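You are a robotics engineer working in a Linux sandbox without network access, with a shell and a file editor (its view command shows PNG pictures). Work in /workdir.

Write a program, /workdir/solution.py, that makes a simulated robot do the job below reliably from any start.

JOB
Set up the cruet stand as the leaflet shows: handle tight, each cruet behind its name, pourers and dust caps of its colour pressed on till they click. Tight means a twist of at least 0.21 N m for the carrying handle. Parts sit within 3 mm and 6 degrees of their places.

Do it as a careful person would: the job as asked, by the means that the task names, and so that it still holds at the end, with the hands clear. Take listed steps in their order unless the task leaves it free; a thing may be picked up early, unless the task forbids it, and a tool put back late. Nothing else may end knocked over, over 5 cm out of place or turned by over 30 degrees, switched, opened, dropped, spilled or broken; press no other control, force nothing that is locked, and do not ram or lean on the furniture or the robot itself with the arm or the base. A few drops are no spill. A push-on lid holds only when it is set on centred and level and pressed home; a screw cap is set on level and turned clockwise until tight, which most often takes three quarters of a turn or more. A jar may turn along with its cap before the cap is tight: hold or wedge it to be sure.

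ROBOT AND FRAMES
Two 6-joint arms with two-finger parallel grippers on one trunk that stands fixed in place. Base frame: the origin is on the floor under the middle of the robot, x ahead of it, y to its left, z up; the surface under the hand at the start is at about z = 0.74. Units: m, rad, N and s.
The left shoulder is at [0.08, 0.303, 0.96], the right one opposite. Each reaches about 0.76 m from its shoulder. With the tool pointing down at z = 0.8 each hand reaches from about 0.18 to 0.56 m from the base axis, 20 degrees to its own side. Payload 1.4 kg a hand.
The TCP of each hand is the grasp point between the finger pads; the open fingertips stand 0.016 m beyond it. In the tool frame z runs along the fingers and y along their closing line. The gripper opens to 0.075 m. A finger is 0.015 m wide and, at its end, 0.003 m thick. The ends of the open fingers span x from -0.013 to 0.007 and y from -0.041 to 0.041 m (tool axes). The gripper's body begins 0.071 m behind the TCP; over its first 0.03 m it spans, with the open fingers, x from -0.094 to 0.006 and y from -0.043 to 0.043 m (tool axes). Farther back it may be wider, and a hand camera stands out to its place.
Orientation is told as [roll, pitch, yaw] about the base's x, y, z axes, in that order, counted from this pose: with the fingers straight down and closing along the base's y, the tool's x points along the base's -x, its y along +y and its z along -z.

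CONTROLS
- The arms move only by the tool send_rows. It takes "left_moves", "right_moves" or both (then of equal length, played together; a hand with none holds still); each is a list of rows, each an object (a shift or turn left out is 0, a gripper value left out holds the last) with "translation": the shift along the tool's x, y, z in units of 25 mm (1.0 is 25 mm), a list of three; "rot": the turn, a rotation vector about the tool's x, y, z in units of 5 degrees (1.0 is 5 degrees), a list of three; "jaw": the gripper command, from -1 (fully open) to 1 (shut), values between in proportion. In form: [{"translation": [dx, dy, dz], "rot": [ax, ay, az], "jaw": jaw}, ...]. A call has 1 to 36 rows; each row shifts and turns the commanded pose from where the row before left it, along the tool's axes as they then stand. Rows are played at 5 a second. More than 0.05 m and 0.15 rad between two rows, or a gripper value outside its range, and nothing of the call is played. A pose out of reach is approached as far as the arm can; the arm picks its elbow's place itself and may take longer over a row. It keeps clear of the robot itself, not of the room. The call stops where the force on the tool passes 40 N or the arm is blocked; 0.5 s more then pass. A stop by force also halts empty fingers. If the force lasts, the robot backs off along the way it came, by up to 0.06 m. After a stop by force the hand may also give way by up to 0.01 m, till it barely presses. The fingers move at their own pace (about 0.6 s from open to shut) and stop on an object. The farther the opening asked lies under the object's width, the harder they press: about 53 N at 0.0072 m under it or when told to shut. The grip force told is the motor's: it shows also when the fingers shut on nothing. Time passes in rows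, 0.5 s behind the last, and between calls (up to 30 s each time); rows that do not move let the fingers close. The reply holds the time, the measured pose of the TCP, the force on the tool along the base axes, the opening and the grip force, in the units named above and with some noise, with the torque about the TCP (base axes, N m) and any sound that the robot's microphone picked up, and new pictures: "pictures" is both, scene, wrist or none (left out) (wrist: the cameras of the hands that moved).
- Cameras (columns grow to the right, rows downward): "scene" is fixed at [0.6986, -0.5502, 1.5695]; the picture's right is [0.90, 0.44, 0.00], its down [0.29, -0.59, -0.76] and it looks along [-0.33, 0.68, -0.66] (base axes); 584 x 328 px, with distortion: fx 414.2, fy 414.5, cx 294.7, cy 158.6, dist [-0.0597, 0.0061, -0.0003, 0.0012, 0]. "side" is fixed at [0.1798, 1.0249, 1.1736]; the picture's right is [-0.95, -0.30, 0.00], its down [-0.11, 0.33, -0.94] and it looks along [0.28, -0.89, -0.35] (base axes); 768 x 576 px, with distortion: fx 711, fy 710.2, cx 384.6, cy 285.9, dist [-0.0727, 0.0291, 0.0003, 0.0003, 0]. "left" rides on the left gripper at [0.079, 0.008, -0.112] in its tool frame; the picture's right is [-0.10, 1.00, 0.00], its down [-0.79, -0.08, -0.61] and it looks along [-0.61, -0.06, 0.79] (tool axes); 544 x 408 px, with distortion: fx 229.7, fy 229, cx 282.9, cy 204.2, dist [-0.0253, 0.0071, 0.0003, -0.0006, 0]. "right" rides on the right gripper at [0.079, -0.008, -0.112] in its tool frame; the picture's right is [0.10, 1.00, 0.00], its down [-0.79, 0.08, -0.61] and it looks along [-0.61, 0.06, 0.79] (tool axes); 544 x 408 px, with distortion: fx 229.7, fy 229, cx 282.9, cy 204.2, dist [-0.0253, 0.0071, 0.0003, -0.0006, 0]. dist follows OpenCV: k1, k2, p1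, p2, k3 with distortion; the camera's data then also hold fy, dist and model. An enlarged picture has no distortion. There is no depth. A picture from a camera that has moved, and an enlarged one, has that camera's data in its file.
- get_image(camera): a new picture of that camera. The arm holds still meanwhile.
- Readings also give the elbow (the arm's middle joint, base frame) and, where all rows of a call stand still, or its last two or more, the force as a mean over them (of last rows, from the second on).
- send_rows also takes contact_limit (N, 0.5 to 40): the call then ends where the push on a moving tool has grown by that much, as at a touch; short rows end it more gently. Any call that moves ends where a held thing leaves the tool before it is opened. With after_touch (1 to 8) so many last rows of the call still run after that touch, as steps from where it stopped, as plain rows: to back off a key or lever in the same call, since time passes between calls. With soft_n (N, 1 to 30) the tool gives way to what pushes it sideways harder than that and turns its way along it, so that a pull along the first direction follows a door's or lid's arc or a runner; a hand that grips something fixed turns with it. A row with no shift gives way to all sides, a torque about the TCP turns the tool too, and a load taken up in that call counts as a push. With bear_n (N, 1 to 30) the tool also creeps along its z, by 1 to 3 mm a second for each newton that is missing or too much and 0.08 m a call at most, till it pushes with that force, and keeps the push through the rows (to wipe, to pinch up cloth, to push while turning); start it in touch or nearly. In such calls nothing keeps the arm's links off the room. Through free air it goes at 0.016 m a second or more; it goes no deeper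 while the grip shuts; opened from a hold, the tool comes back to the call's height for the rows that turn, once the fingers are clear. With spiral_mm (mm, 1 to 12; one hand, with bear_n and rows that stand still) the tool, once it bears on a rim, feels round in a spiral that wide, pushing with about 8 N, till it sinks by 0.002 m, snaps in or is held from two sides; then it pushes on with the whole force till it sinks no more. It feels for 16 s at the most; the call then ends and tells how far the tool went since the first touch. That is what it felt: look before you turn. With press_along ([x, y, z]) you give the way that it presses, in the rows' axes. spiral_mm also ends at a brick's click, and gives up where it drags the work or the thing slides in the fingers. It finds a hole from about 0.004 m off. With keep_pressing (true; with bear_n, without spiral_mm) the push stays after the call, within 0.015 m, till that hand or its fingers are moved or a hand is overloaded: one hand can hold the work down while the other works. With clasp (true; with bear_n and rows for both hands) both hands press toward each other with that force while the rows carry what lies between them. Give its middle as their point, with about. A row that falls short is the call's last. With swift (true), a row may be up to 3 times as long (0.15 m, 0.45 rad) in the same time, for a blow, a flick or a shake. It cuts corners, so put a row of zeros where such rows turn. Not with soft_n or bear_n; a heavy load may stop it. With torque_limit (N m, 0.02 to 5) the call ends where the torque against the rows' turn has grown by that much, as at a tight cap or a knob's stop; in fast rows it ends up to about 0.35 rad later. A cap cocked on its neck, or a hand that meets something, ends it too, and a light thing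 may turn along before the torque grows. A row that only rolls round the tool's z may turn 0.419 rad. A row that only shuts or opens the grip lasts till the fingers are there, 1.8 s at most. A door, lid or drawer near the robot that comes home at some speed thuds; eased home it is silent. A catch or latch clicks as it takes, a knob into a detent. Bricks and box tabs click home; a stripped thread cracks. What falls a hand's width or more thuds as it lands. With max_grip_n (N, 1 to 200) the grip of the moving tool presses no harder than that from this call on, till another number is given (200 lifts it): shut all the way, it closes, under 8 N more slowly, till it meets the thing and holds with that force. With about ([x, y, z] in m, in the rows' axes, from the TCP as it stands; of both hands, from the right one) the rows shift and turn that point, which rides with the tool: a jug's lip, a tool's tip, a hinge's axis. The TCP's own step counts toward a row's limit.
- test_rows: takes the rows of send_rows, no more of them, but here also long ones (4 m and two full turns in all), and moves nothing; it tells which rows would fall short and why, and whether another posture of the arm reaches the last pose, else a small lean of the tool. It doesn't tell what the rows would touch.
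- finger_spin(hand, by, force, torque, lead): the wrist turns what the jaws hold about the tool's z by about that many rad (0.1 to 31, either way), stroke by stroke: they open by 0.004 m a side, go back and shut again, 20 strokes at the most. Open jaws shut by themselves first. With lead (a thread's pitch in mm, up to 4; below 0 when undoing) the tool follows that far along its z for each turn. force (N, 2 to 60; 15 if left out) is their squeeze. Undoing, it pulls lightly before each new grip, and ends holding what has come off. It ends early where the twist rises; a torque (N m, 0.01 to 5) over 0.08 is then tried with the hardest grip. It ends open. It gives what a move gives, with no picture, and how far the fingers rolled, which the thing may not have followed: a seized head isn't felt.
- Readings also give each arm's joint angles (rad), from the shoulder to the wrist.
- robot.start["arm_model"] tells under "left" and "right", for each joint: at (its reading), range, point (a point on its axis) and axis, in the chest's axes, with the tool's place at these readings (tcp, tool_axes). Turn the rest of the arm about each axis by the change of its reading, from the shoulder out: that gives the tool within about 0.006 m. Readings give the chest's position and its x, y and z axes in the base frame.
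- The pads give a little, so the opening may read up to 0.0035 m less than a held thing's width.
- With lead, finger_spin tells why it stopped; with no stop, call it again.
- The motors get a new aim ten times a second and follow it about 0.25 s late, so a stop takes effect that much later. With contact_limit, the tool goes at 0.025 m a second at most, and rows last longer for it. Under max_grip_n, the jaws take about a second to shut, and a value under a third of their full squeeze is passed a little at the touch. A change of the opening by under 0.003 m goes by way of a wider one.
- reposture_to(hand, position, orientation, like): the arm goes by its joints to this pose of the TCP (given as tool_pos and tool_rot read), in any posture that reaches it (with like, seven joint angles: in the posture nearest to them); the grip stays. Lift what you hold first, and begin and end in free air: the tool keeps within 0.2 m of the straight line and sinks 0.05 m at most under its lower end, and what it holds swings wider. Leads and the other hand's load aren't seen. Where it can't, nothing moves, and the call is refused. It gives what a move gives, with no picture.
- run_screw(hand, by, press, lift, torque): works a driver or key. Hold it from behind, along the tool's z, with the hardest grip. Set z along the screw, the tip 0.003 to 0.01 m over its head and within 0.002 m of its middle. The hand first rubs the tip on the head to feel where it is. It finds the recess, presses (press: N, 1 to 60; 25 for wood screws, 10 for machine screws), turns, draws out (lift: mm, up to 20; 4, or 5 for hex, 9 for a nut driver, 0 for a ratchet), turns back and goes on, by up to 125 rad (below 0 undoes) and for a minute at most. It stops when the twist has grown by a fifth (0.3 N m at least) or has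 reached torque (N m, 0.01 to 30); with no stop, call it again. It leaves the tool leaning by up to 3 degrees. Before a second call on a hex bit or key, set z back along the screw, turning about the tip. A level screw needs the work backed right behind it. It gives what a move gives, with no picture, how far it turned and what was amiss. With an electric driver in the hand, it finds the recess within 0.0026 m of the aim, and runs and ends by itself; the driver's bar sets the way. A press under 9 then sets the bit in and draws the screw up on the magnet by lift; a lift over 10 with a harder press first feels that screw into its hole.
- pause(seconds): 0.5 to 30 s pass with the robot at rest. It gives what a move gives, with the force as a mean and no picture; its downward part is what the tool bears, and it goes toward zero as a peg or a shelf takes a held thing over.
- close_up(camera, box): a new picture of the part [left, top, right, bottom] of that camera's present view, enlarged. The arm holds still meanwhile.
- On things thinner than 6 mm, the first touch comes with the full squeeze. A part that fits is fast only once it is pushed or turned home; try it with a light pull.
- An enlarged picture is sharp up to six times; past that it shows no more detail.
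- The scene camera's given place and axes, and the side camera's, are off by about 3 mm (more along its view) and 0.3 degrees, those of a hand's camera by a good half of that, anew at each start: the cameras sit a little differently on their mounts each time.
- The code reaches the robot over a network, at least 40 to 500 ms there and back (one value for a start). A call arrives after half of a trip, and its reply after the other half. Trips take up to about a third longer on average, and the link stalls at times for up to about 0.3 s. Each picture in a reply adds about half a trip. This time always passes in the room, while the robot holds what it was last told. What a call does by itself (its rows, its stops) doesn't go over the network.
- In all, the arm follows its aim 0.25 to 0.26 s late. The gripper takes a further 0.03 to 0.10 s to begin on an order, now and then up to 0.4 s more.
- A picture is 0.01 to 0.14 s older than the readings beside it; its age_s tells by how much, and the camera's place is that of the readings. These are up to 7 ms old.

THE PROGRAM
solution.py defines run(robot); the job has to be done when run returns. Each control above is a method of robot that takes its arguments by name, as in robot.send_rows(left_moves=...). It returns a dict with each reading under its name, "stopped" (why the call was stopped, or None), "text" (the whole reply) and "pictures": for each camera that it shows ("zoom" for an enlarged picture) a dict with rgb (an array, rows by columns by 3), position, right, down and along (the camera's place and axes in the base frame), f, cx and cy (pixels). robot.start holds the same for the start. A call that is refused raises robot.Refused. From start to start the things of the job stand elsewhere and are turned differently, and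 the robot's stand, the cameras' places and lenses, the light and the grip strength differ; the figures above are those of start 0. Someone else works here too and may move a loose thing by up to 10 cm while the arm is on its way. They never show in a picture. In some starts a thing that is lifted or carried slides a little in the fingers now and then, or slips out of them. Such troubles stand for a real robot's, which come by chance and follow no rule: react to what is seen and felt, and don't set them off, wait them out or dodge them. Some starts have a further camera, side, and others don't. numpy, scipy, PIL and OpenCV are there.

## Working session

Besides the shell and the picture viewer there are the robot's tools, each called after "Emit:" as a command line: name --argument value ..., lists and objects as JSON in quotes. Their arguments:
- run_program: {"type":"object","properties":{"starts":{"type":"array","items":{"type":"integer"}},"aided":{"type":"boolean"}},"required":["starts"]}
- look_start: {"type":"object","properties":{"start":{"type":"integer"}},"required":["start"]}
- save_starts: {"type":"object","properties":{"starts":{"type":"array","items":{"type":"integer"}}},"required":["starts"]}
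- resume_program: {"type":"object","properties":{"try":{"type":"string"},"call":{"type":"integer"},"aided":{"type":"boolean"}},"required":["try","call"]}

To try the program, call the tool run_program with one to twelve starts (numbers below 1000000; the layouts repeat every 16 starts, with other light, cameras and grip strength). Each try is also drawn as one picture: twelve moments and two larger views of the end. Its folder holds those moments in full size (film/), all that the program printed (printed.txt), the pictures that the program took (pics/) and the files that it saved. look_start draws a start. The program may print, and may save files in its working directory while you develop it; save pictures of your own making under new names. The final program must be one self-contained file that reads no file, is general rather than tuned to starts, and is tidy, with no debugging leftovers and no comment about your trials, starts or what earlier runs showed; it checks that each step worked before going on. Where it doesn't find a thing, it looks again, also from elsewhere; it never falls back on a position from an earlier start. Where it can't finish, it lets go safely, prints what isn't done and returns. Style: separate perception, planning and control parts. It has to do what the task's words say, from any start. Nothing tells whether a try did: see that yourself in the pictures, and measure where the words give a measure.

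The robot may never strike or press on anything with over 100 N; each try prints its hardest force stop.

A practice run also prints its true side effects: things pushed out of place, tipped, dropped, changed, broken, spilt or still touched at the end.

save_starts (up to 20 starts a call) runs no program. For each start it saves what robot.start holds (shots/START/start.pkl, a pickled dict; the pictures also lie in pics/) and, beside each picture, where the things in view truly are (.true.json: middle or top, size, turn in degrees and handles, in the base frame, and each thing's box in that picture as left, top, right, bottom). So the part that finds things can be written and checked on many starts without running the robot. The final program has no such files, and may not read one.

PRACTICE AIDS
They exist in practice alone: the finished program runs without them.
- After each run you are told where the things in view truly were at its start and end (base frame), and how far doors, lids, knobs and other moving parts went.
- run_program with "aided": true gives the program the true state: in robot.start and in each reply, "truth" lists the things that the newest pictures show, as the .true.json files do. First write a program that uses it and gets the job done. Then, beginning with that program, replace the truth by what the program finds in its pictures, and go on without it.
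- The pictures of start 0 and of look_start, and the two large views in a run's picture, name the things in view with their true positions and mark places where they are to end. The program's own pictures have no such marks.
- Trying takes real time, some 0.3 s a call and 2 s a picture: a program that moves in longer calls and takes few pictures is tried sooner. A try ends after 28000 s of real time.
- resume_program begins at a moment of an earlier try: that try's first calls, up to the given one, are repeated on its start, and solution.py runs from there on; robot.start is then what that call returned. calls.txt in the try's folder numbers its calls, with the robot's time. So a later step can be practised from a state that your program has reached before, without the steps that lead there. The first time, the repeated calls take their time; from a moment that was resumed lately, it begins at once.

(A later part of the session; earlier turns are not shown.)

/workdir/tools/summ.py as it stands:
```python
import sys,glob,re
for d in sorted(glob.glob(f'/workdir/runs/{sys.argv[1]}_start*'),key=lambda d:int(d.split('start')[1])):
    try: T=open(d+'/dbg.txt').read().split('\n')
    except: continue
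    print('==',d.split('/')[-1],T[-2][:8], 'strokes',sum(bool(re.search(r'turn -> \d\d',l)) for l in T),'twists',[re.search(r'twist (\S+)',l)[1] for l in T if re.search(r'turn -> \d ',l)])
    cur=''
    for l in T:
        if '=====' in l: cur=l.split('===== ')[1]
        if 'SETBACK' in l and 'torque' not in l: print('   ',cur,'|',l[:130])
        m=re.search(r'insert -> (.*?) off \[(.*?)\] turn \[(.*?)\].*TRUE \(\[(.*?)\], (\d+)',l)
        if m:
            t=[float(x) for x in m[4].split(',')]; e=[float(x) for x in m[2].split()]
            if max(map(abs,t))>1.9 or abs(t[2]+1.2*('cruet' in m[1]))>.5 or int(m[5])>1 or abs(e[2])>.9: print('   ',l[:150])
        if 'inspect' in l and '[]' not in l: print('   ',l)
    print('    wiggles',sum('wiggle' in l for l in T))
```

Emit:
run_program --starts '[32,33,36,37,39,41,42,44,45,46,47,35]' --aided true

```text
start 32: the program ran to its end; ended at 790 s after 479 calls; force stops 0; side effects: none; picture: runs/014_start32/film.png
truly, at the start (base frame, m): marble base middle [0.461, 0.498, 0.787], turned 145.0 degrees; walnut guard middle [0.45, 0.211, 0.746], turned -122.0 degrees; oil cruet middle [0.56, 0.168, 0.804], turned -105.0 degrees; vinegar cruet middle [0.463, 0.348, 0.804], turned -157.0 degrees; carrying handle middle [0.502, -0.039, 0.806], turned -124.0 degrees; green pourer middle [0.535, 0.011, 0.783], turned -124.0 degrees; green dust cap middle [0.381, -0.004, 0.751], turned -64.0 degrees; red pourer middle [0.568, 0.06, 0.783], turned -124.0 degrees; red dust cap middle [0.301, -0.086, 0.751], turned -112.0 degrees; long dark slat middle [0.325, -0.448, 0.749], turned -90.0 degrees; green name slat middle [0.38, -0.448, 0.749], turned -90.0 degrees; long dark slat middle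 [0.435, -0.448, 0.749], turned -90.0 degrees; long dark slat middle [0.49, -0.448, 0.749], turned -90.0 degrees; long pale slat middle [0.545, -0.448, 0.749], turned -90.0 degrees; floor board middle [0.325, -0.673, 0.747], turned -90.0 degrees; long dark slat middle [0.6, -0.448, 0.749], turned -90.0 degrees
truly, at the end (base frame, m): marble base middle [0.461, 0.497, 0.787], turned 145.0 degrees; walnut guard middle [0.455, 0.49, 0.816], turned 145.0 degrees; oil cruet middle [0.494, 0.463, 0.82], turned -16.0 degrees; vinegar cruet middle [0.417, 0.517, 0.82], turned 160.0 degrees; carrying handle middle [0.456, 0.49, 0.882], turned -17.0 degrees; green pourer middle [0.494, 0.463, 0.899], turned -39.0 degrees; green dust cap middle [0.494, 0.463, 0.927], turned -27.0 degrees; red pourer middle [0.417, 0.517, 0.899], turned -178.0 degrees; red dust cap middle [0.417, 0.517, 0.927], turned 92.0 degrees; long dark slat middle [0.325, -0.448, 0.749], turned -90.0 degrees; green name slat middle [0.38, -0.448, 0.749], turned -90.0 degrees; long dark slat middle [0.435, -0.448, 0.749], turned -90.0 degrees; long dark slat middle [0.49, -0.448, 0.749], turned -90.0 degrees; long pale slat middle [0.545, -0.448, 0.749], turned -90.0 degrees; peg block middle [0.534, 0.011, 0.754], turned -124.0 degrees
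red cap: the red cap is not on its seat
The cruet stand is set up.

start 33: the program ran to its end; ended at 779 s after 537 calls; force stops 0; side effects: none; picture: runs/014_start33/film.png
truly, at the start (base frame, m): marble base middle [0.399, 0.166, 0.787], turned 47.0 degrees; walnut guard middle [0.376, -0.017, 0.746], turned -168.0 degrees; oil cruet middle [0.557, 0.09, 0.804], turned -79.0 degrees; vinegar cruet middle [0.569, 0.206, 0.804], turned -50.0 degrees; carrying handle middle [0.507, -0.267, 0.806], turned -115.0 degrees; green pourer middle [0.533, -0.212, 0.783], turned -115.0 degrees; green dust cap middle [0.42, -0.142, 0.751], turned -15.0 degrees; red pourer middle [0.557, -0.16, 0.783], turned -115.0 degrees; red dust cap middle [0.386, -0.222, 0.751], turned -103.0 degrees; peg block middle [0.532, -0.214, 0.754], turned -115.0 degrees; long dark slat middle [0.325, -0.548, 0.749], turned -90.0 degrees; green name slat middle [0.38, -0.548, 0.749], turned -90.0 degrees; long dark slat middle [0.435, -0.548, 0.749], turned -90.0 degrees; leaflet middle [0.716, -0.019, 0.873], turned -89.0 degrees; long dark slat middle [0.49, -0.548, 0.749], turned -90.0 degrees
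truly, at the end (base frame, m): marble base middle [0.398, 0.166, 0.787], turned 47.0 degrees; walnut guard middle [0.392, 0.172, 0.816], turned -133.0 degrees; oil cruet middle [0.359, 0.138, 0.82], turned -32.0 degrees; vinegar cruet middle [0.424, 0.206, 0.82], turned -171.0 degrees; carrying handle middle [0.392, 0.172, 0.882], turned -41.0 degrees; green pourer middle [0.359, 0.138, 0.899], turned -78.0 degrees; green dust cap middle [0.359, 0.138, 0.927], turned 64.0 degrees; red pourer middle [0.424, 0.206, 0.899], turned -157.0 degrees; red dust cap middle [0.424, 0.206, 0.927], turned -83.0 degrees; peg block middle [0.53, -0.213, 0.754], turned -115.0 degrees; long dark slat middle [0.325, -0.548, 0.749], turned -90.0 degrees; green name slat middle [0.38, -0.548, 0.749], turned -90.0 degrees; long dark slat middle [0.435, -0.548, 0.749], turned -90.0 degrees
The cruet stand is set up.

start 36: the program ran to its end; ended at 1177 s after 695 calls; force stops 0; side effects: none; picture: runs/014_start36/film.png
truly, at the start (base frame, m): marble base middle [0.269, 0.062, 0.787], turned 169.0 degrees; walnut guard middle [0.238, -0.159, 0.746], turned 65.0 degrees; oil cruet middle [0.436, 0.039, 0.804], turned -7.0 degrees; vinegar cruet middle [0.43, 0.157, 0.804], turned -85.0 degrees; carrying handle middle [0.42, -0.293, 0.806], turned -109.0 degrees; green pourer middle [0.439, -0.236, 0.783], turned -109.0 degrees; green dust cap middle [0.338, -0.06, 0.751], turned -118.0 degrees; red pourer middle [0.458, -0.181, 0.783], turned -109.0 degrees; red dust cap middle [0.329, -0.225, 0.751], turned -121.0 degrees; peg block middle [0.438, -0.238, 0.754], turned -109.0 degrees; leaflet middle [0.611, 0.14, 0.873], turned -87.0 degrees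; long dark slat middle [0.335, -0.548, 0.749], turned -90.0 degrees; green name slat middle [0.28, -0.548, 0.749], turned -90.0 degrees; long dark slat middle [0.39, -0.548, 0.749], turned -90.0 degrees; long dark slat middle [0.225, -0.548, 0.749], turned -90.0 degrees; long pale slat middle [0.445, -0.548, 0.749], turned -90.0 degrees
truly, at the end (base frame, m): marble base middle [0.27, 0.06, 0.787], turned 170.0 degrees; walnut guard middle [0.268, 0.052, 0.816], turned -10.0 degrees; oil cruet middle [0.315, 0.043, 0.82], turned -31.0 degrees; vinegar cruet middle [0.221, 0.06, 0.82], turned -96.0 degrees; carrying handle middle [0.268, 0.052, 0.882], turned -139.0 degrees; green pourer middle [0.315, 0.043, 0.899], turned -78.0 degrees; green dust cap middle [0.315, 0.043, 0.927], turned 123.0 degrees; red pourer middle [0.221, 0.06, 0.899], turned -119.0 degrees; red dust cap middle [0.221, 0.06, 0.927], turned -81.0 degrees; peg block middle [0.438, -0.238, 0.754], turned -109.0 degrees; leaflet middle [0.611, 0.14, 0.873], turned -87.0 degrees; green name slat middle [0.28, -0.548, 0.749], turned -90.0 degrees; long dark slat middle [0.335, -0.548, 0.749], turned -90.0 degrees; long dark slat middle [0.225, -0.548, 0.749], turned -90.0 degrees; long dark slat middle [0.39, -0.548, 0.749], turned -90.0 degrees; long pale slat middle [0.445, -0.548, 0.749], turned -90.0 degrees
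handle: stopped in row 8 (right hand): the held thing left the tool; the commanded pose is now the measured one
handle: the handle has been put down anew
handle: the handle has been put down anew
handle: the handle has been put down anew
handle: the handle has been put down anew
The cruet stand is set up.

start 37: the program ran to its end; ended at 776 s after 550 calls; force stops 0; side effects: none; picture: runs/014_start37/film.png
truly, at the start (base frame, m): marble base middle [0.406, -0.073, 0.787], turned 91.0 degrees; walnut guard middle [0.42, 0.242, 0.746], turned -66.0 degrees; oil cruet middle [0.544, 0.213, 0.804], turned 168.0 degrees; vinegar cruet middle [0.538, 0.334, 0.804], turned 160.0 degrees; carrying handle middle [0.579, -0.288, 0.806], turned -80.0 degrees; green pourer middle [0.569, -0.229, 0.783], turned -80.0 degrees; green dust cap middle [0.482, -0.156, 0.751], turned 79.0 degrees; red pourer middle [0.559, -0.172, 0.783], turned -80.0 degrees; red dust cap middle [0.547, -0.078, 0.751], turned 128.0 degrees; peg block middle [0.569, -0.231, 0.754], turned -80.0 degrees; long dark slat middle [0.375, -0.548, 0.749], turned -90.0 degrees; green name slat middle [0.43, -0.548, 0.749], turned -90.0 degrees; long dark slat middle [0.485, -0.548, 0.749], turned -90.0 degrees
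truly, at the end (base frame, m): marble base middle [0.403, -0.077, 0.787], turned 89.0 degrees; walnut guard middle [0.394, -0.077, 0.816], turned -91.0 degrees; oil cruet middle [0.393, -0.125, 0.82], turned -156.0 degrees; vinegar cruet middle [0.395, -0.031, 0.82], turned 68.0 degrees; carrying handle middle [0.394, -0.077, 0.882], turned -2.0 degrees; green pourer middle [0.393, -0.125, 0.899], turned 3.0 degrees; green dust cap middle [0.393, -0.125, 0.927], turned 145.0 degrees; red pourer middle [0.395, -0.031, 0.899], turned 29.0 degrees; red dust cap middle [0.395, -0.031, 0.927], turned 136.0 degrees; peg block middle [0.569, -0.231, 0.754], turned -80.0 degrees; long dark slat middle [0.375, -0.548, 0.749], turned -90.0 degrees; green name slat middle [0.43, -0.548, 0.749], turned -90.0 degrees
red cap: something has been moved
The cruet stand is set up.

start 39: the program ran to its end; ended at 680 s after 446 calls; force stops 0; side effects: none; picture: runs/014_start39/film.png
truly, at the start (base frame, m): marble base middle [0.442, 0.072, 0.787], turned -18.0 degrees; walnut guard middle [0.283, 0.021, 0.746], turned 99.0 degrees; oil cruet middle [0.474, 0.234, 0.804], turned -123.0 degrees; vinegar cruet middle [0.55, 0.295, 0.804], turned 109.0 degrees; carrying handle middle [0.465, -0.195, 0.806], turned -105.0 degrees; green pourer middle [0.481, -0.137, 0.783], turned -105.0 degrees; green dust cap middle [0.355, -0.086, 0.751], turned -81.0 degrees; red pourer middle [0.496, -0.081, 0.783], turned -105.0 degrees; red dust cap middle [0.308, -0.164, 0.751], turned -129.0 degrees; peg block middle [0.48, -0.139, 0.754], turned -105.0 degrees; leaflet middle [0.677, 0.035, 0.873], turned -88.0 degrees; long dark slat middle [0.275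, -0.498, 0.749], turned -90.0 degrees; green name slat middle [0.33, -0.498, 0.749], turned -90.0 degrees; long dark slat middle [0.385, -0.498, 0.749], turned -90.0 degrees
truly, at the end (base frame, m): marble base middle [0.442, 0.072, 0.787], turned -18.0 degrees; walnut guard middle [0.445, 0.081, 0.816], turned 162.0 degrees; oil cruet middle [0.401, 0.096, 0.82], turned -140.0 degrees; vinegar cruet middle [0.49, 0.066, 0.82], turned 82.0 degrees; carrying handle middle [0.445, 0.081, 0.882], turned -40.0 degrees; green pourer middle [0.401, 0.096, 0.899], turned -92.0 degrees; green dust cap middle [0.401, 0.096, 0.927], turned -147.0 degrees; red pourer middle [0.49, 0.066, 0.899], turned -84.0 degrees; red dust cap middle [0.49, 0.066, 0.927], turned -46.0 degrees; peg block middle [0.478, -0.137, 0.754], turned -105.0 degrees; long dark slat middle [0.275, -0.498, 0.749], turned -90.0 degrees; green name slat middle [0.33, -0.498, 0.749], turned -90.0 degrees; long dark slat middle [0.385, -0.498, 0.749], turned -90.0 degrees; long dark slat middle [0.44, -0.498, 0.749], turned -90.0 degrees; long pale slat middle [0.495, -0.498, 0.749], turned -90.0 degrees
The cruet stand is set up.

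start 41: the program ran to its end; ended at 682 s after 482 calls; force stops 0; side effects: none; picture: runs/014_start41/film.png
truly, at the start (base frame, m): marble base middle [0.441, 0.074, 0.787], turned 120.0 degrees; walnut guard middle [0.299, 0.177, 0.746], turned 80.0 degrees; oil cruet middle [0.413, 0.256, 0.804], turned -18.0 degrees; vinegar cruet middle [0.402, 0.401, 0.804], turned -148.0 degrees; carrying handle middle [0.455, -0.212, 0.806], turned -85.0 degrees; green pourer middle [0.45, -0.152, 0.783], turned -85.0 degrees; green dust cap middle [0.337, -0.068, 0.751], turned -100.0 degrees; red pourer middle [0.445, -0.095, 0.783], turned -85.0 degrees; red dust cap middle [0.233, -0.058, 0.751], turned -29.0 degrees; long dark slat middle [0.275, -0.498, 0.749], turned -90.0 degrees; green name slat middle [0.33, -0.498, 0.749], turned -90.0 degrees; long dark slat middle [0.385, -0.498, 0.749], turned -90.0 degrees; long dark slat middle [0.44, -0.498, 0.749], turned -90.0 degrees; long pale slat middle [0.495, -0.498, 0.749], turned -90.0 degrees; floor board middle [0.275, -0.723, 0.747], turned -90.0 degrees; floor board middle [0.337, -0.723, 0.747], turned -90.0 degrees
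truly, at the end (base frame, m): marble base middle [0.44, 0.074, 0.787], turned 119.0 degrees; walnut guard middle [0.432, 0.069, 0.816], turned 120.0 degrees; oil cruet middle [0.455, 0.027, 0.82], turned 44.0 degrees; vinegar cruet middle [0.408, 0.11, 0.82], turned 146.0 degrees; carrying handle middle [0.432, 0.069, 0.882], turned -15.0 degrees; green pourer middle [0.455, 0.027, 0.899], turned 1.0 degrees; green dust cap middle [0.455, 0.027, 0.927], turned -132.0 degrees; red pourer middle [0.408, 0.11, 0.899], turned -156.0 degrees; red dust cap middle [0.408, 0.11, 0.927], turned -20.0 degrees; peg block middle [0.449, -0.153, 0.754], turned -85.0 degrees; long dark slat middle [0.275, -0.498, 0.749], turned -90.0 degrees; green name slat middle [0.33, -0.498, 0.749], turned -90.0 degrees; long dark slat middle [0.385, -0.498, 0.749], turned -90.0 degrees; long dark slat middle [0.44, -0.498, 0.749], turned -90.0 degrees; leaflet middle [0.66, 0.149, 0.873], turned -95.0 degrees; long pale slat middle [0.495, -0.498, 0.749], turned -90.0 degrees
The cruet stand is set up.

start 42: the program ran to its end; ended at 854 s after 499 calls; force stops 0; side effects: none; picture: runs/014_start42/film.png
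truly, at the start (base frame, m): marble base middle [0.462, 0.058, 0.787], turned 131.0 degrees; walnut guard middle [0.297, 0.221, 0.746], turned -89.0 degrees; oil cruet middle [0.424, 0.249, 0.804], turned -30.0 degrees; vinegar cruet middle [0.548, 0.351, 0.804], turned 78.0 degrees; carrying handle middle [0.441, -0.233, 0.806], turned -89.0 degrees; green pourer middle [0.439, -0.173, 0.783], turned -89.0 degrees; green dust cap middle [0.298, -0.045, 0.751], turned -43.0 degrees; red pourer middle [0.438, -0.115, 0.783], turned -89.0 degrees; red dust cap middle [0.497, -0.136, 0.751], turned -1.0 degrees; long dark slat middle [0.275, -0.498, 0.749], turned -90.0 degrees; green name slat middle [0.33, -0.498, 0.749], turned -90.0 degrees; long dark slat middle [0.385, -0.498, 0.749], turned -90.0 degrees; long dark slat middle [0.44, -0.498, 0.749], turned -90.0 degrees; long pale slat middle [0.495, -0.498, 0.749], turned -90.0 degrees; floor board middle [0.275, -0.723, 0.747], turned -90.0 degrees; floor board middle [0.337, -0.723, 0.747], turned -90.0 degrees
truly, at the end (base frame, m): marble base middle [0.462, 0.058, 0.787], turned 131.0 degrees; walnut guard middle [0.455, 0.053, 0.816], turned -49.0 degrees; oil cruet middle [0.486, 0.017, 0.82], turned 21.0 degrees; vinegar cruet middle [0.424, 0.088, 0.82], turned 19.0 degrees; carrying handle middle [0.455, 0.052, 0.882], turned -26.0 degrees; green pourer middle [0.486, 0.017, 0.899], turned -7.0 degrees; green dust cap middle [0.486, 0.017, 0.927], turned 59.0 degrees; red pourer middle [0.424, 0.088, 0.899], turned -77.0 degrees; red dust cap middle [0.424, 0.088, 0.927], turned 51.0 degrees; peg block middle [0.438, -0.175, 0.754], turned -88.0 degrees; long dark slat middle [0.275, -0.498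, 0.749], turned -90.0 degrees; green name slat middle [0.33, -0.498, 0.749], turned -90.0 degrees; long dark slat middle [0.385, -0.498, 0.749], turned -90.0 degrees; long dark slat middle [0.44, -0.498, 0.749], turned -90.0 degrees; long pale slat middle [0.495, -0.498, 0.749], turned -90.0 degrees
The cruet stand is set up.

start 44: the program ran to its end; ended at 810 s after 511 calls; force stops 0; side effects: none; picture: runs/014_start44/film.png
truly, at the start (base frame, m): marble base middle [0.518, 0.106, 0.787], turned -78.0 degrees; walnut guard middle [0.337, 0.174, 0.746], turned -89.0 degrees; oil cruet middle [0.546, 0.3, 0.804], turned 148.0 degrees; vinegar cruet middle [0.43, 0.393, 0.804], turned 119.0 degrees; carrying handle middle [0.506, -0.187, 0.806], turned -109.0 degrees; green pourer middle [0.526, -0.131, 0.783], turned -109.0 degrees; green dust cap middle [0.426, -0.028, 0.751], turned -143.0 degrees; red pourer middle [0.545, -0.076, 0.783], turned -109.0 degrees; red dust cap middle [0.363, 0.0, 0.751], turned -90.0 degrees; long dark slat middle [0.325, -0.448, 0.749], turned -90.0 degrees; green name slat middle [0.38, -0.448, 0.749], turned -90.0 degrees; long dark slat middle [0.435, -0.448, 0.749], turned -90.0 degrees; long dark slat middle [0.49, -0.448, 0.749], turned -90.0 degrees; floor board middle [0.325, -0.673, 0.747], turned -90.0 degrees; floor board middle [0.387, -0.673, 0.747], turned -90.0 degrees; long pale slat middle [0.545, -0.448, 0.749], turned -90.0 degrees
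truly, at the end (base frame, m): marble base middle [0.517, 0.106, 0.787], turned -78.0 degrees; walnut guard middle [0.526, 0.107, 0.816], turned -78.0 degrees; oil cruet middle [0.516, 0.153, 0.82], turned 71.0 degrees; vinegar cruet middle [0.536, 0.061, 0.82], turned 100.0 degrees; carrying handle middle [0.526, 0.107, 0.882], turned -26.0 degrees; green pourer middle [0.516, 0.153, 0.899], turned -98.0 degrees; green dust cap middle [0.516, 0.153, 0.927], turned -151.0 degrees; red pourer middle [0.536, 0.061, 0.899], turned -39.0 degrees; red dust cap middle [0.536, 0.061, 0.927], turned -148.0 degrees; long dark slat middle [0.325, -0.448, 0.749], turned -90.0 degrees; green name slat middle [0.38, -0.448, 0.749], turned -90.0 degrees; peg block middle [0.524, -0.131, 0.754], turned -110.0 degrees; long dark slat middle [0.435, -0.448, 0.749], turned -90.0 degrees; long dark slat middle [0.49, -0.448, 0.749], turned -90.0 degrees; long pale slat middle [0.545, -0.448, 0.749], turned -90.0 degrees; leaflet middle [0.698, 0.145, 0.873], turned -91.0 degrees
The cruet stand is set up.

start 45: the program ran to its end; ended at 705 s after 446 calls; force stops 0; side effects: none; picture: runs/014_start45/film.png
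truly, at the start (base frame, m): marble base middle [0.458, 0.136, 0.787], turned -88.0 degrees; walnut guard middle [0.359, 0.101, 0.746], turned -92.0 degrees; oil cruet middle [0.437, 0.324, 0.804], turned 25.0 degrees; vinegar cruet middle [0.371, 0.408, 0.804], turned -179.0 degrees; carrying handle middle [0.519, -0.167, 0.806], turned -78.0 degrees; green pourer middle [0.507, -0.108, 0.783], turned -78.0 degrees; green dust cap middle [0.395, -0.039, 0.751], turned -15.0 degrees; red pourer middle [0.494, -0.052, 0.783], turned -78.0 degrees; red dust cap middle [0.313, -0.108, 0.751], turned -115.0 degrees; long dark slat middle [0.275, -0.448, 0.749], turned -90.0 degrees; green name slat middle [0.33, -0.448, 0.749], turned -90.0 degrees; long dark slat middle [0.385, -0.448, 0.749], turned -90.0 degrees; long dark slat middle [0.44, -0.448, 0.749], turned -90.0 degrees; long pale slat middle [0.495, -0.448, 0.749], turned -90.0 degrees; floor board middle [0.275, -0.673, 0.747], turned -90.0 degrees; floor board middle [0.337, -0.673, 0.747], turned -90.0 degrees
truly, at the end (base frame, m): marble base middle [0.456, 0.136, 0.787], turned -90.0 degrees; walnut guard middle [0.465, 0.135, 0.816], turned -90.0 degrees; oil cruet middle [0.464, 0.184, 0.82], turned -64.0 degrees; vinegar cruet middle [0.466, 0.089, 0.82], turned -59.0 degrees; carrying handle middle [0.465, 0.136, 0.882], turned -1.0 degrees; green pourer middle [0.464, 0.184, 0.899], turned -108.0 degrees; green dust cap middle [0.464, 0.184, 0.927], turned -84.0 degrees; red pourer middle [0.466, 0.089, 0.899], turned -18.0 degrees; red dust cap middle [0.466, 0.089, 0.927], turned 176.0 degrees; long dark slat middle [0.275, -0.448, 0.749], turned -90.0 degrees; green name slat middle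 [0.33, -0.448, 0.749], turned -90.0 degrees; long dark slat middle [0.385, -0.448, 0.749], turned -90.0 degrees; peg block middle [0.503, -0.111, 0.754], turned -77.0 degrees; long dark slat middle [0.44, -0.448, 0.749], turned -90.0 degrees; long pale slat middle [0.495, -0.448, 0.749], turned -90.0 degrees; leaflet middle [0.672, 0.131, 0.873], turned -92.0 degrees
The cruet stand is set up.

start 46: the program ran to its end; ended at 736 s after 528 calls; force stops 0; side effects: none; picture: runs/014_start46/film.png
truly, at the start (base frame, m): marble base middle [0.54, 0.034, 0.787], turned 92.0 degrees; walnut guard middle [0.322, -0.115, 0.746], turned -135.0 degrees; oil cruet middle [0.706, 0.101, 0.804], turned -152.0 degrees; vinegar cruet middle [0.748, 0.227, 0.804], turned -21.0 degrees; carrying handle middle [0.392, -0.248, 0.806], turned -132.0 degrees; green pourer middle [0.432, -0.204, 0.783], turned -132.0 degrees; green dust cap middle [0.359, 0.006, 0.751], turned -119.0 degrees; red pourer middle [0.471, -0.16, 0.783], turned -132.0 degrees; red dust cap middle [0.408, -0.131, 0.751], turned -121.0 degrees; long pale slat middle [0.21, -0.49, 0.749], turned -135.0 degrees; long dark slat middle [0.249, -0.529, 0.749], turned -135.0 degrees; leaflet middle [0.331, -0.643, 0.873], turned -135.0 degrees; long dark slat middle [0.171, -0.451, 0.749], turned -135.0 degrees; long dark slat middle [0.132, -0.412, 0.749], turned -135.0 degrees; green name slat middle [0.093, -0.373, 0.749], turned -135.0 degrees; long dark slat middle [0.054, -0.334, 0.749], turned -135.0 degrees
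truly, at the end (base frame, m): marble base middle [0.536, 0.033, 0.787], turned 88.0 degrees; walnut guard middle [0.527, 0.033, 0.816], turned -92.0 degrees; oil cruet middle [0.525, -0.014, 0.82], turned -104.0 degrees; vinegar cruet middle [0.529, 0.08, 0.82], turned -47.0 degrees; carrying handle middle [0.527, 0.033, 0.882], turned -64.0 degrees; green pourer middle [0.525, -0.014, 0.899], turned -64.0 degrees; green dust cap middle [0.525, -0.014, 0.927], turned -61.0 degrees; red pourer middle [0.529, 0.08, 0.899], turned -122.0 degrees; red dust cap middle [0.529, 0.08, 0.927], turned 178.0 degrees; peg block middle [0.429, -0.204, 0.754], turned -131.0 degrees; long dark slat middle [0.132, -0.412, 0.749], turned -135.0 degrees; green name slat middle [0.093, -0.373, 0.749], turned -135.0 degrees; long dark slat middle [0.171, -0.451, 0.749], turned -135.0 degrees; long dark slat middle [0.054, -0.334, 0.749], turned -135.0 degrees; long pale slat middle [0.21, -0.49, 0.749], turned -135.0 degrees; long dark slat middle [0.249, -0.529, 0.749], turned -135.0 degrees
guard: something has been moved
red cap: something has been moved
The cruet stand is set up.

start 47: the program ran to its end; ended at 801 s after 436 calls; force stops 0; side effects: none; picture: runs/014_start47/film.png
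truly, at the start (base frame, m): marble base middle [0.512, 0.073, 0.787], turned 159.0 degrees; walnut guard middle [0.349, 0.009, 0.746], turned -91.0 degrees; oil cruet middle [0.512, 0.241, 0.804], turned -61.0 degrees; vinegar cruet middle [0.504, 0.312, 0.804], turned -94.0 degrees; carrying handle middle [0.539, -0.241, 0.806], turned -110.0 degrees; green pourer middle [0.559, -0.184, 0.783], turned -110.0 degrees; green dust cap middle [0.56, -0.029, 0.751], turned -128.0 degrees; red pourer middle [0.578, -0.129, 0.783], turned -110.0 degrees; red dust cap middle [0.472, -0.192, 0.751], turned -118.0 degrees; long dark slat middle [0.375, -0.498, 0.749], turned -90.0 degrees; green name slat middle [0.43, -0.498, 0.749], turned -90.0 degrees; long dark slat middle [0.485, -0.498, 0.749], turned -90.0 degrees; floor board middle [0.375, -0.723, 0.747], turned -90.0 degrees; long dark slat middle [0.54, -0.498, 0.749], turned -90.0 degrees; floor board middle [0.437, -0.723, 0.747], turned -90.0 degrees; long pale slat middle [0.595, -0.498, 0.749], turned -90.0 degrees
truly, at the end (base frame, m): marble base middle [0.512, 0.073, 0.787], turned 159.0 degrees; walnut guard middle [0.508, 0.064, 0.816], turned -21.0 degrees; oil cruet middle [0.612, 0.215, 0.762], turned 47.0 degrees; vinegar cruet middle [0.504, 0.312, 0.804], turned -94.0 degrees; carrying handle middle [0.509, 0.064, 0.882], turned -50.0 degrees; green pourer middle [0.558, -0.184, 0.783], turned -110.0 degrees; green dust cap middle [0.56, -0.029, 0.751], turned -128.0 degrees; red pourer middle [0.578, -0.13, 0.783], turned -110.0 degrees; red dust cap middle [0.472, -0.192, 0.751], turned -118.0 degrees; peg block middle [0.557, -0.186, 0.754], turned -110.0 degrees; long dark slat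 middle [0.375, -0.498, 0.749], turned -90.0 degrees; green name slat middle [0.43, -0.498, 0.749], turned -90.0 degrees; long dark slat middle [0.485, -0.498, 0.749], turned -90.0 degrees
green cruet: stopped in row 8 (right hand): the held thing left the tool; the commanded pose is now the measured one
green cruet: the green cruet cannot be reached
green cruet: the green cruet cannot be reached
green cruet: the green cruet cannot be reached
green cruet: the green cruet cannot be reached
green cruet: the green cruet cannot be reached
green cruet: the green cruet cannot be reached
green cruet: the green cruet cannot be reached
green cruet: the green cruet cannot be reached
green cruet: the green cruet cannot be reached
green cruet: the green cruet cannot be reached
green cruet: the green cruet cannot be reached
green cruet: the green cruet cannot be reached
green cruet: the green cruet cannot be reached
green cruet: the green cruet cannot be reached
green cruet: the green cruet cannot be reached
green cruet: the green cruet cannot be reached
green cruet: the green cruet cannot be reached
green cruet: the green cruet cannot be reached
green cruet: the green cruet cannot be reached
green cruet: the green cruet cannot be reached
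green cruet: the green cruet cannot be reached
green cruet: the green cruet cannot be reached
green cruet: the green cruet cannot be reached
green cruet: the green cruet cannot be reached
green cruet: the green cruet cannot be reached
green cruet: the green cruet cannot be reached
green cruet: the green cruet cannot be reached
green cruet: the green cruet cannot be reached
green cruet: the green cruet cannot be reached
green cruet: the green cruet cannot be reached
green cruet: the green cruet cannot be reached
green cruet: the green cruet cannot be reached
green cruet: the green cruet cannot be reached
green cruet: the green cruet cannot be reached
green cruet: the green cruet cannot be reached
Not done: green cruet, red cruet, green pourer, red pourer, green cap, red cap.

start 35: the program ran to its end; ended at 909 s after 583 calls; force stops 0; side effects: none; picture: runs/014_start35/film.png
truly, at the start (base frame, m): marble base middle [0.492, 0.035, 0.787], turned 84.0 degrees; walnut guard middle [0.367, 0.075, 0.746], turned 75.0 degrees; oil cruet middle [0.658, 0.215, 0.804], turned 160.0 degrees; vinegar cruet middle [0.567, 0.243, 0.804], turned -116.0 degrees; carrying handle middle [0.529, -0.28, 0.806], turned -101.0 degrees; green pourer middle [0.54, -0.221, 0.783], turned -101.0 degrees; green dust cap middle [0.432, -0.083, 0.751], turned -87.0 degrees; red pourer middle [0.55, -0.164, 0.783], turned -101.0 degrees; red dust cap middle [0.345, -0.215, 0.751], turned -130.0 degrees; long dark slat middle [0.325, -0.548, 0.749], turned -90.0 degrees; green name slat middle [0.38, -0.548, 0.749], turned -90.0 degrees; long dark slat middle [0.435, -0.548, 0.749], turned -90.0 degrees; long dark slat middle [0.49, -0.548, 0.749],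 turned -90.0 degrees; floor board middle [0.325, -0.773, 0.747], turned -90.0 degrees; long pale slat middle [0.545, -0.548, 0.749], turned -90.0 degrees; floor board middle [0.387, -0.773, 0.747], turned -90.0 degrees
truly, at the end (base frame, m): marble base middle [0.491, 0.036, 0.787], turned 83.0 degrees; walnut guard middle [0.482, 0.037, 0.816], turned 83.0 degrees; oil cruet middle [0.477, -0.011, 0.82], turned 171.0 degrees; vinegar cruet middle [0.488, 0.083, 0.82], turned 160.0 degrees; carrying handle middle [0.482, 0.037, 0.882], turned -37.0 degrees; green pourer middle [0.477, -0.011, 0.899], turned -32.0 degrees; green dust cap middle [0.477, -0.011, 0.927], turned -66.0 degrees; red pourer middle [0.488, 0.083, 0.899], turned -163.0 degrees; red dust cap middle [0.488, 0.083, 0.927], turned -69.0 degrees; peg block middle [0.539, -0.222, 0.754], turned -100.0 degrees; long dark slat middle [0.325, -0.548, 0.749], turned -90.0 degrees; green name slat middle [0.38, -0.548, 0.749], turned -90.0 degrees; long dark slat middle [0.435, -0.548, 0.749], turned -90.0 degrees
guard: the guard is not where it was
red cap: something has been moved
red cap: something has been moved
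The cruet stand is set up.
```

```bash
cd /workdir; ls; wc -l src/*.py; python tools/summ.py 014 | head -80
```

```text
__pycache__
build.sh
old
pics
runs
shots
solution.py
src
start0
tools
v
   100 src/a_geometry.py
    60 src/b_arm.py
   181 src/c_shapes.py
   161 src/d_parts.py
    97 src/dev.py
   162 src/e_view.py
    62 src/exp5.py
     6 src/exp6.py
    21 src/exp7.py
   219 src/f_belief.py
     4 src/full.py
   114 src/g_search.py
   320 src/h_plan.py
   206 src/i_hand.py
   265 src/j_world.py
   108 src/k_job.py
   304 src/l_job.py
    15 src/m_run.py
  2405 total
== 014_start32 [479] in strokes 13 twists ['0.44', '0.39', '0.55']
    [329] insert -> green pourer off [ 0.2 -0.  -1. ] turn [-0.1  0.1  0. ] fast True TRUE ([0.3, 0.7, 0.0], 0, -39.0) snap
    red cap | [451] SETBACK the red cap is not on its seat
    wiggles 0
== 014_start33 [537] in strokes 22 twists ['0.03', '0.10', '0.08', '0.11', '0.09', '0.18', '0.17', '0.11', '0.14', '0.07', '0.07', '0.32', '0.28', '0.49']
    wiggles 0
== 014_start35 [583] in strokes 17 twists ['0.45', '0.49']
    guard | [36] SETBACK the guard is not where it was
    red cap | [517] SETBACK something has been moved
    red cap | [530] SETBACK something has been moved
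    wiggles 2
== 014_start36 [695] in strokes 22 twists ['0.42', '0.33', '0.34', '0.31', '0.46']
    handle | [77] SETBACK stopped in row 8 (right hand): the held thing left the tool; the commanded pose is now the measured one
    handle | [109] SETBACK the handle has been put down anew
    handle | [140] SETBACK the handle has been put down anew
    handle | [177] SETBACK the handle has been put down anew
    handle | [213] SETBACK the handle has been put down anew
    wiggles 0
== 014_start37 [550] in strokes 12 twists ['0.10', '0.08', '0.10', '0.31', '0.41', '0.41', '0.50']
    red cap | [500] SETBACK something has been moved
    wiggles 1
== 014_start39 [446] in strokes 12 twists ['0.27', '0.37', '0.52']
    wiggles 0
== 014_start41 [482] in strokes 17 twists ['0.46']
    wiggles 1
== 014_start42 [499] in strokes 19 twists ['0.38', '0.60']
    wiggles 0
== 014_start44 [511] in strokes 12 twists ['0.28', '0.61']
    wiggles 0
== 014_start45 [446] in strokes 12 twists ['0.55']
    wiggles 1
== 014_start46 [528] in strokes 16 twists ['0.07', '0.09', '0.10', '0.42', '0.32', '0.42', '0.34', '0.36', '0.41', '0.38', '0.70']
    guard | [31] SETBACK something has been moved
    red cap | [475] SETBACK something has been moved
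    wiggles 0
== 014_start47 [436] in strokes 19 twists ['-0.00', '0.11', '0.01', '0.38', '0.43', '0.50']
    green cruet | [267] SETBACK stopped in row 8 (right hand): the held thing left the tool; the commanded pose is now the measured one
    green cruet | [280] SETBACK the green cruet cannot be reached
    green cruet | [284] SETBACK the green cruet cannot be reached
    green cruet | [288] SETBACK the green cruet cannot be reached
    green cruet | [292] SETBACK the green cruet cannot be reached
    green cruet | [296] SETBACK the green cruet cannot be reached
    green cruet | [300] SETBACK the green cruet cannot be reached
    green cruet | [304] SETBACK the green cruet cannot be reached
    green cruet | [308] SETBACK the green cruet cannot be reached
    green cruet | [312] SETBACK the green cruet cannot be reached
    green cruet | [316] SETBACK the green cruet cannot be reached
    green cruet | [320] SETBACK the green cruet cannot be reached
    [330] inspect -> ['green cruet', 'red cruet', 'green pourer', 'red pourer', 'green cap', 'red cap']
    green cruet | [330] SETBACK the green cruet cannot be reached
    green cruet | [334] SETBACK the green cruet cannot be reached
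    green cruet | [338] SETBACK the green cruet cannot be reached
    green cruet | [342] SETBACK the green cruet cannot be reached
    green cruet | [346] SETBACK the green cruet cannot be reached
    green cruet | [350] SETBACK the green cruet cannot be reached
    green cruet | [354] SETBACK the green cruet cannot be reached
    green cruet | [358] SETBACK the green cruet cannot be reached
    green cruet | [362] SETBACK the green cruet cannot be reached
    green cruet | [366] SETBACK the green cruet cannot be reached
    green cruet | [370] SETBACK the green cruet cannot be reached
    green cruet | [374] SETBACK the green cruet cannot be reached
    [383] inspect -> ['green cruet', 'red cruet', 'green pourer', 'red pourer', 'green cap', 'red cap']
    green cruet | [383] SETBACK the green cruet cannot be reached
    green cruet | [387] SETBACK the green cruet cannot be reached
    green cruet | [391] SETBACK the green cruet cannot be reached
    green cruet | [395] SETBACK the green cruet cannot be reached
    green cruet | [399] SETBACK the green cruet cannot be reached
    green cruet | [403] SETBACK the green cruet cannot be reached
    green cruet | [407] SETBACK the green cruet cannot be reached
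    green cruet | [411] SETBACK the green cruet cannot be reached
    green cruet | [415] SETBACK the green cruet cannot be reached
    green cruet | [419] SETBACK the green cruet cannot be reached
    green cruet | [423] SETBACK the green cruet cannot be reached
    green cruet | [427] SETBACK the green cruet cannot be reached
    [436] inspect -> ['green cruet', 'red cruet', 'green pourer', 'red pourer', 'green cap', 'red cap']
    wiggles 0
```

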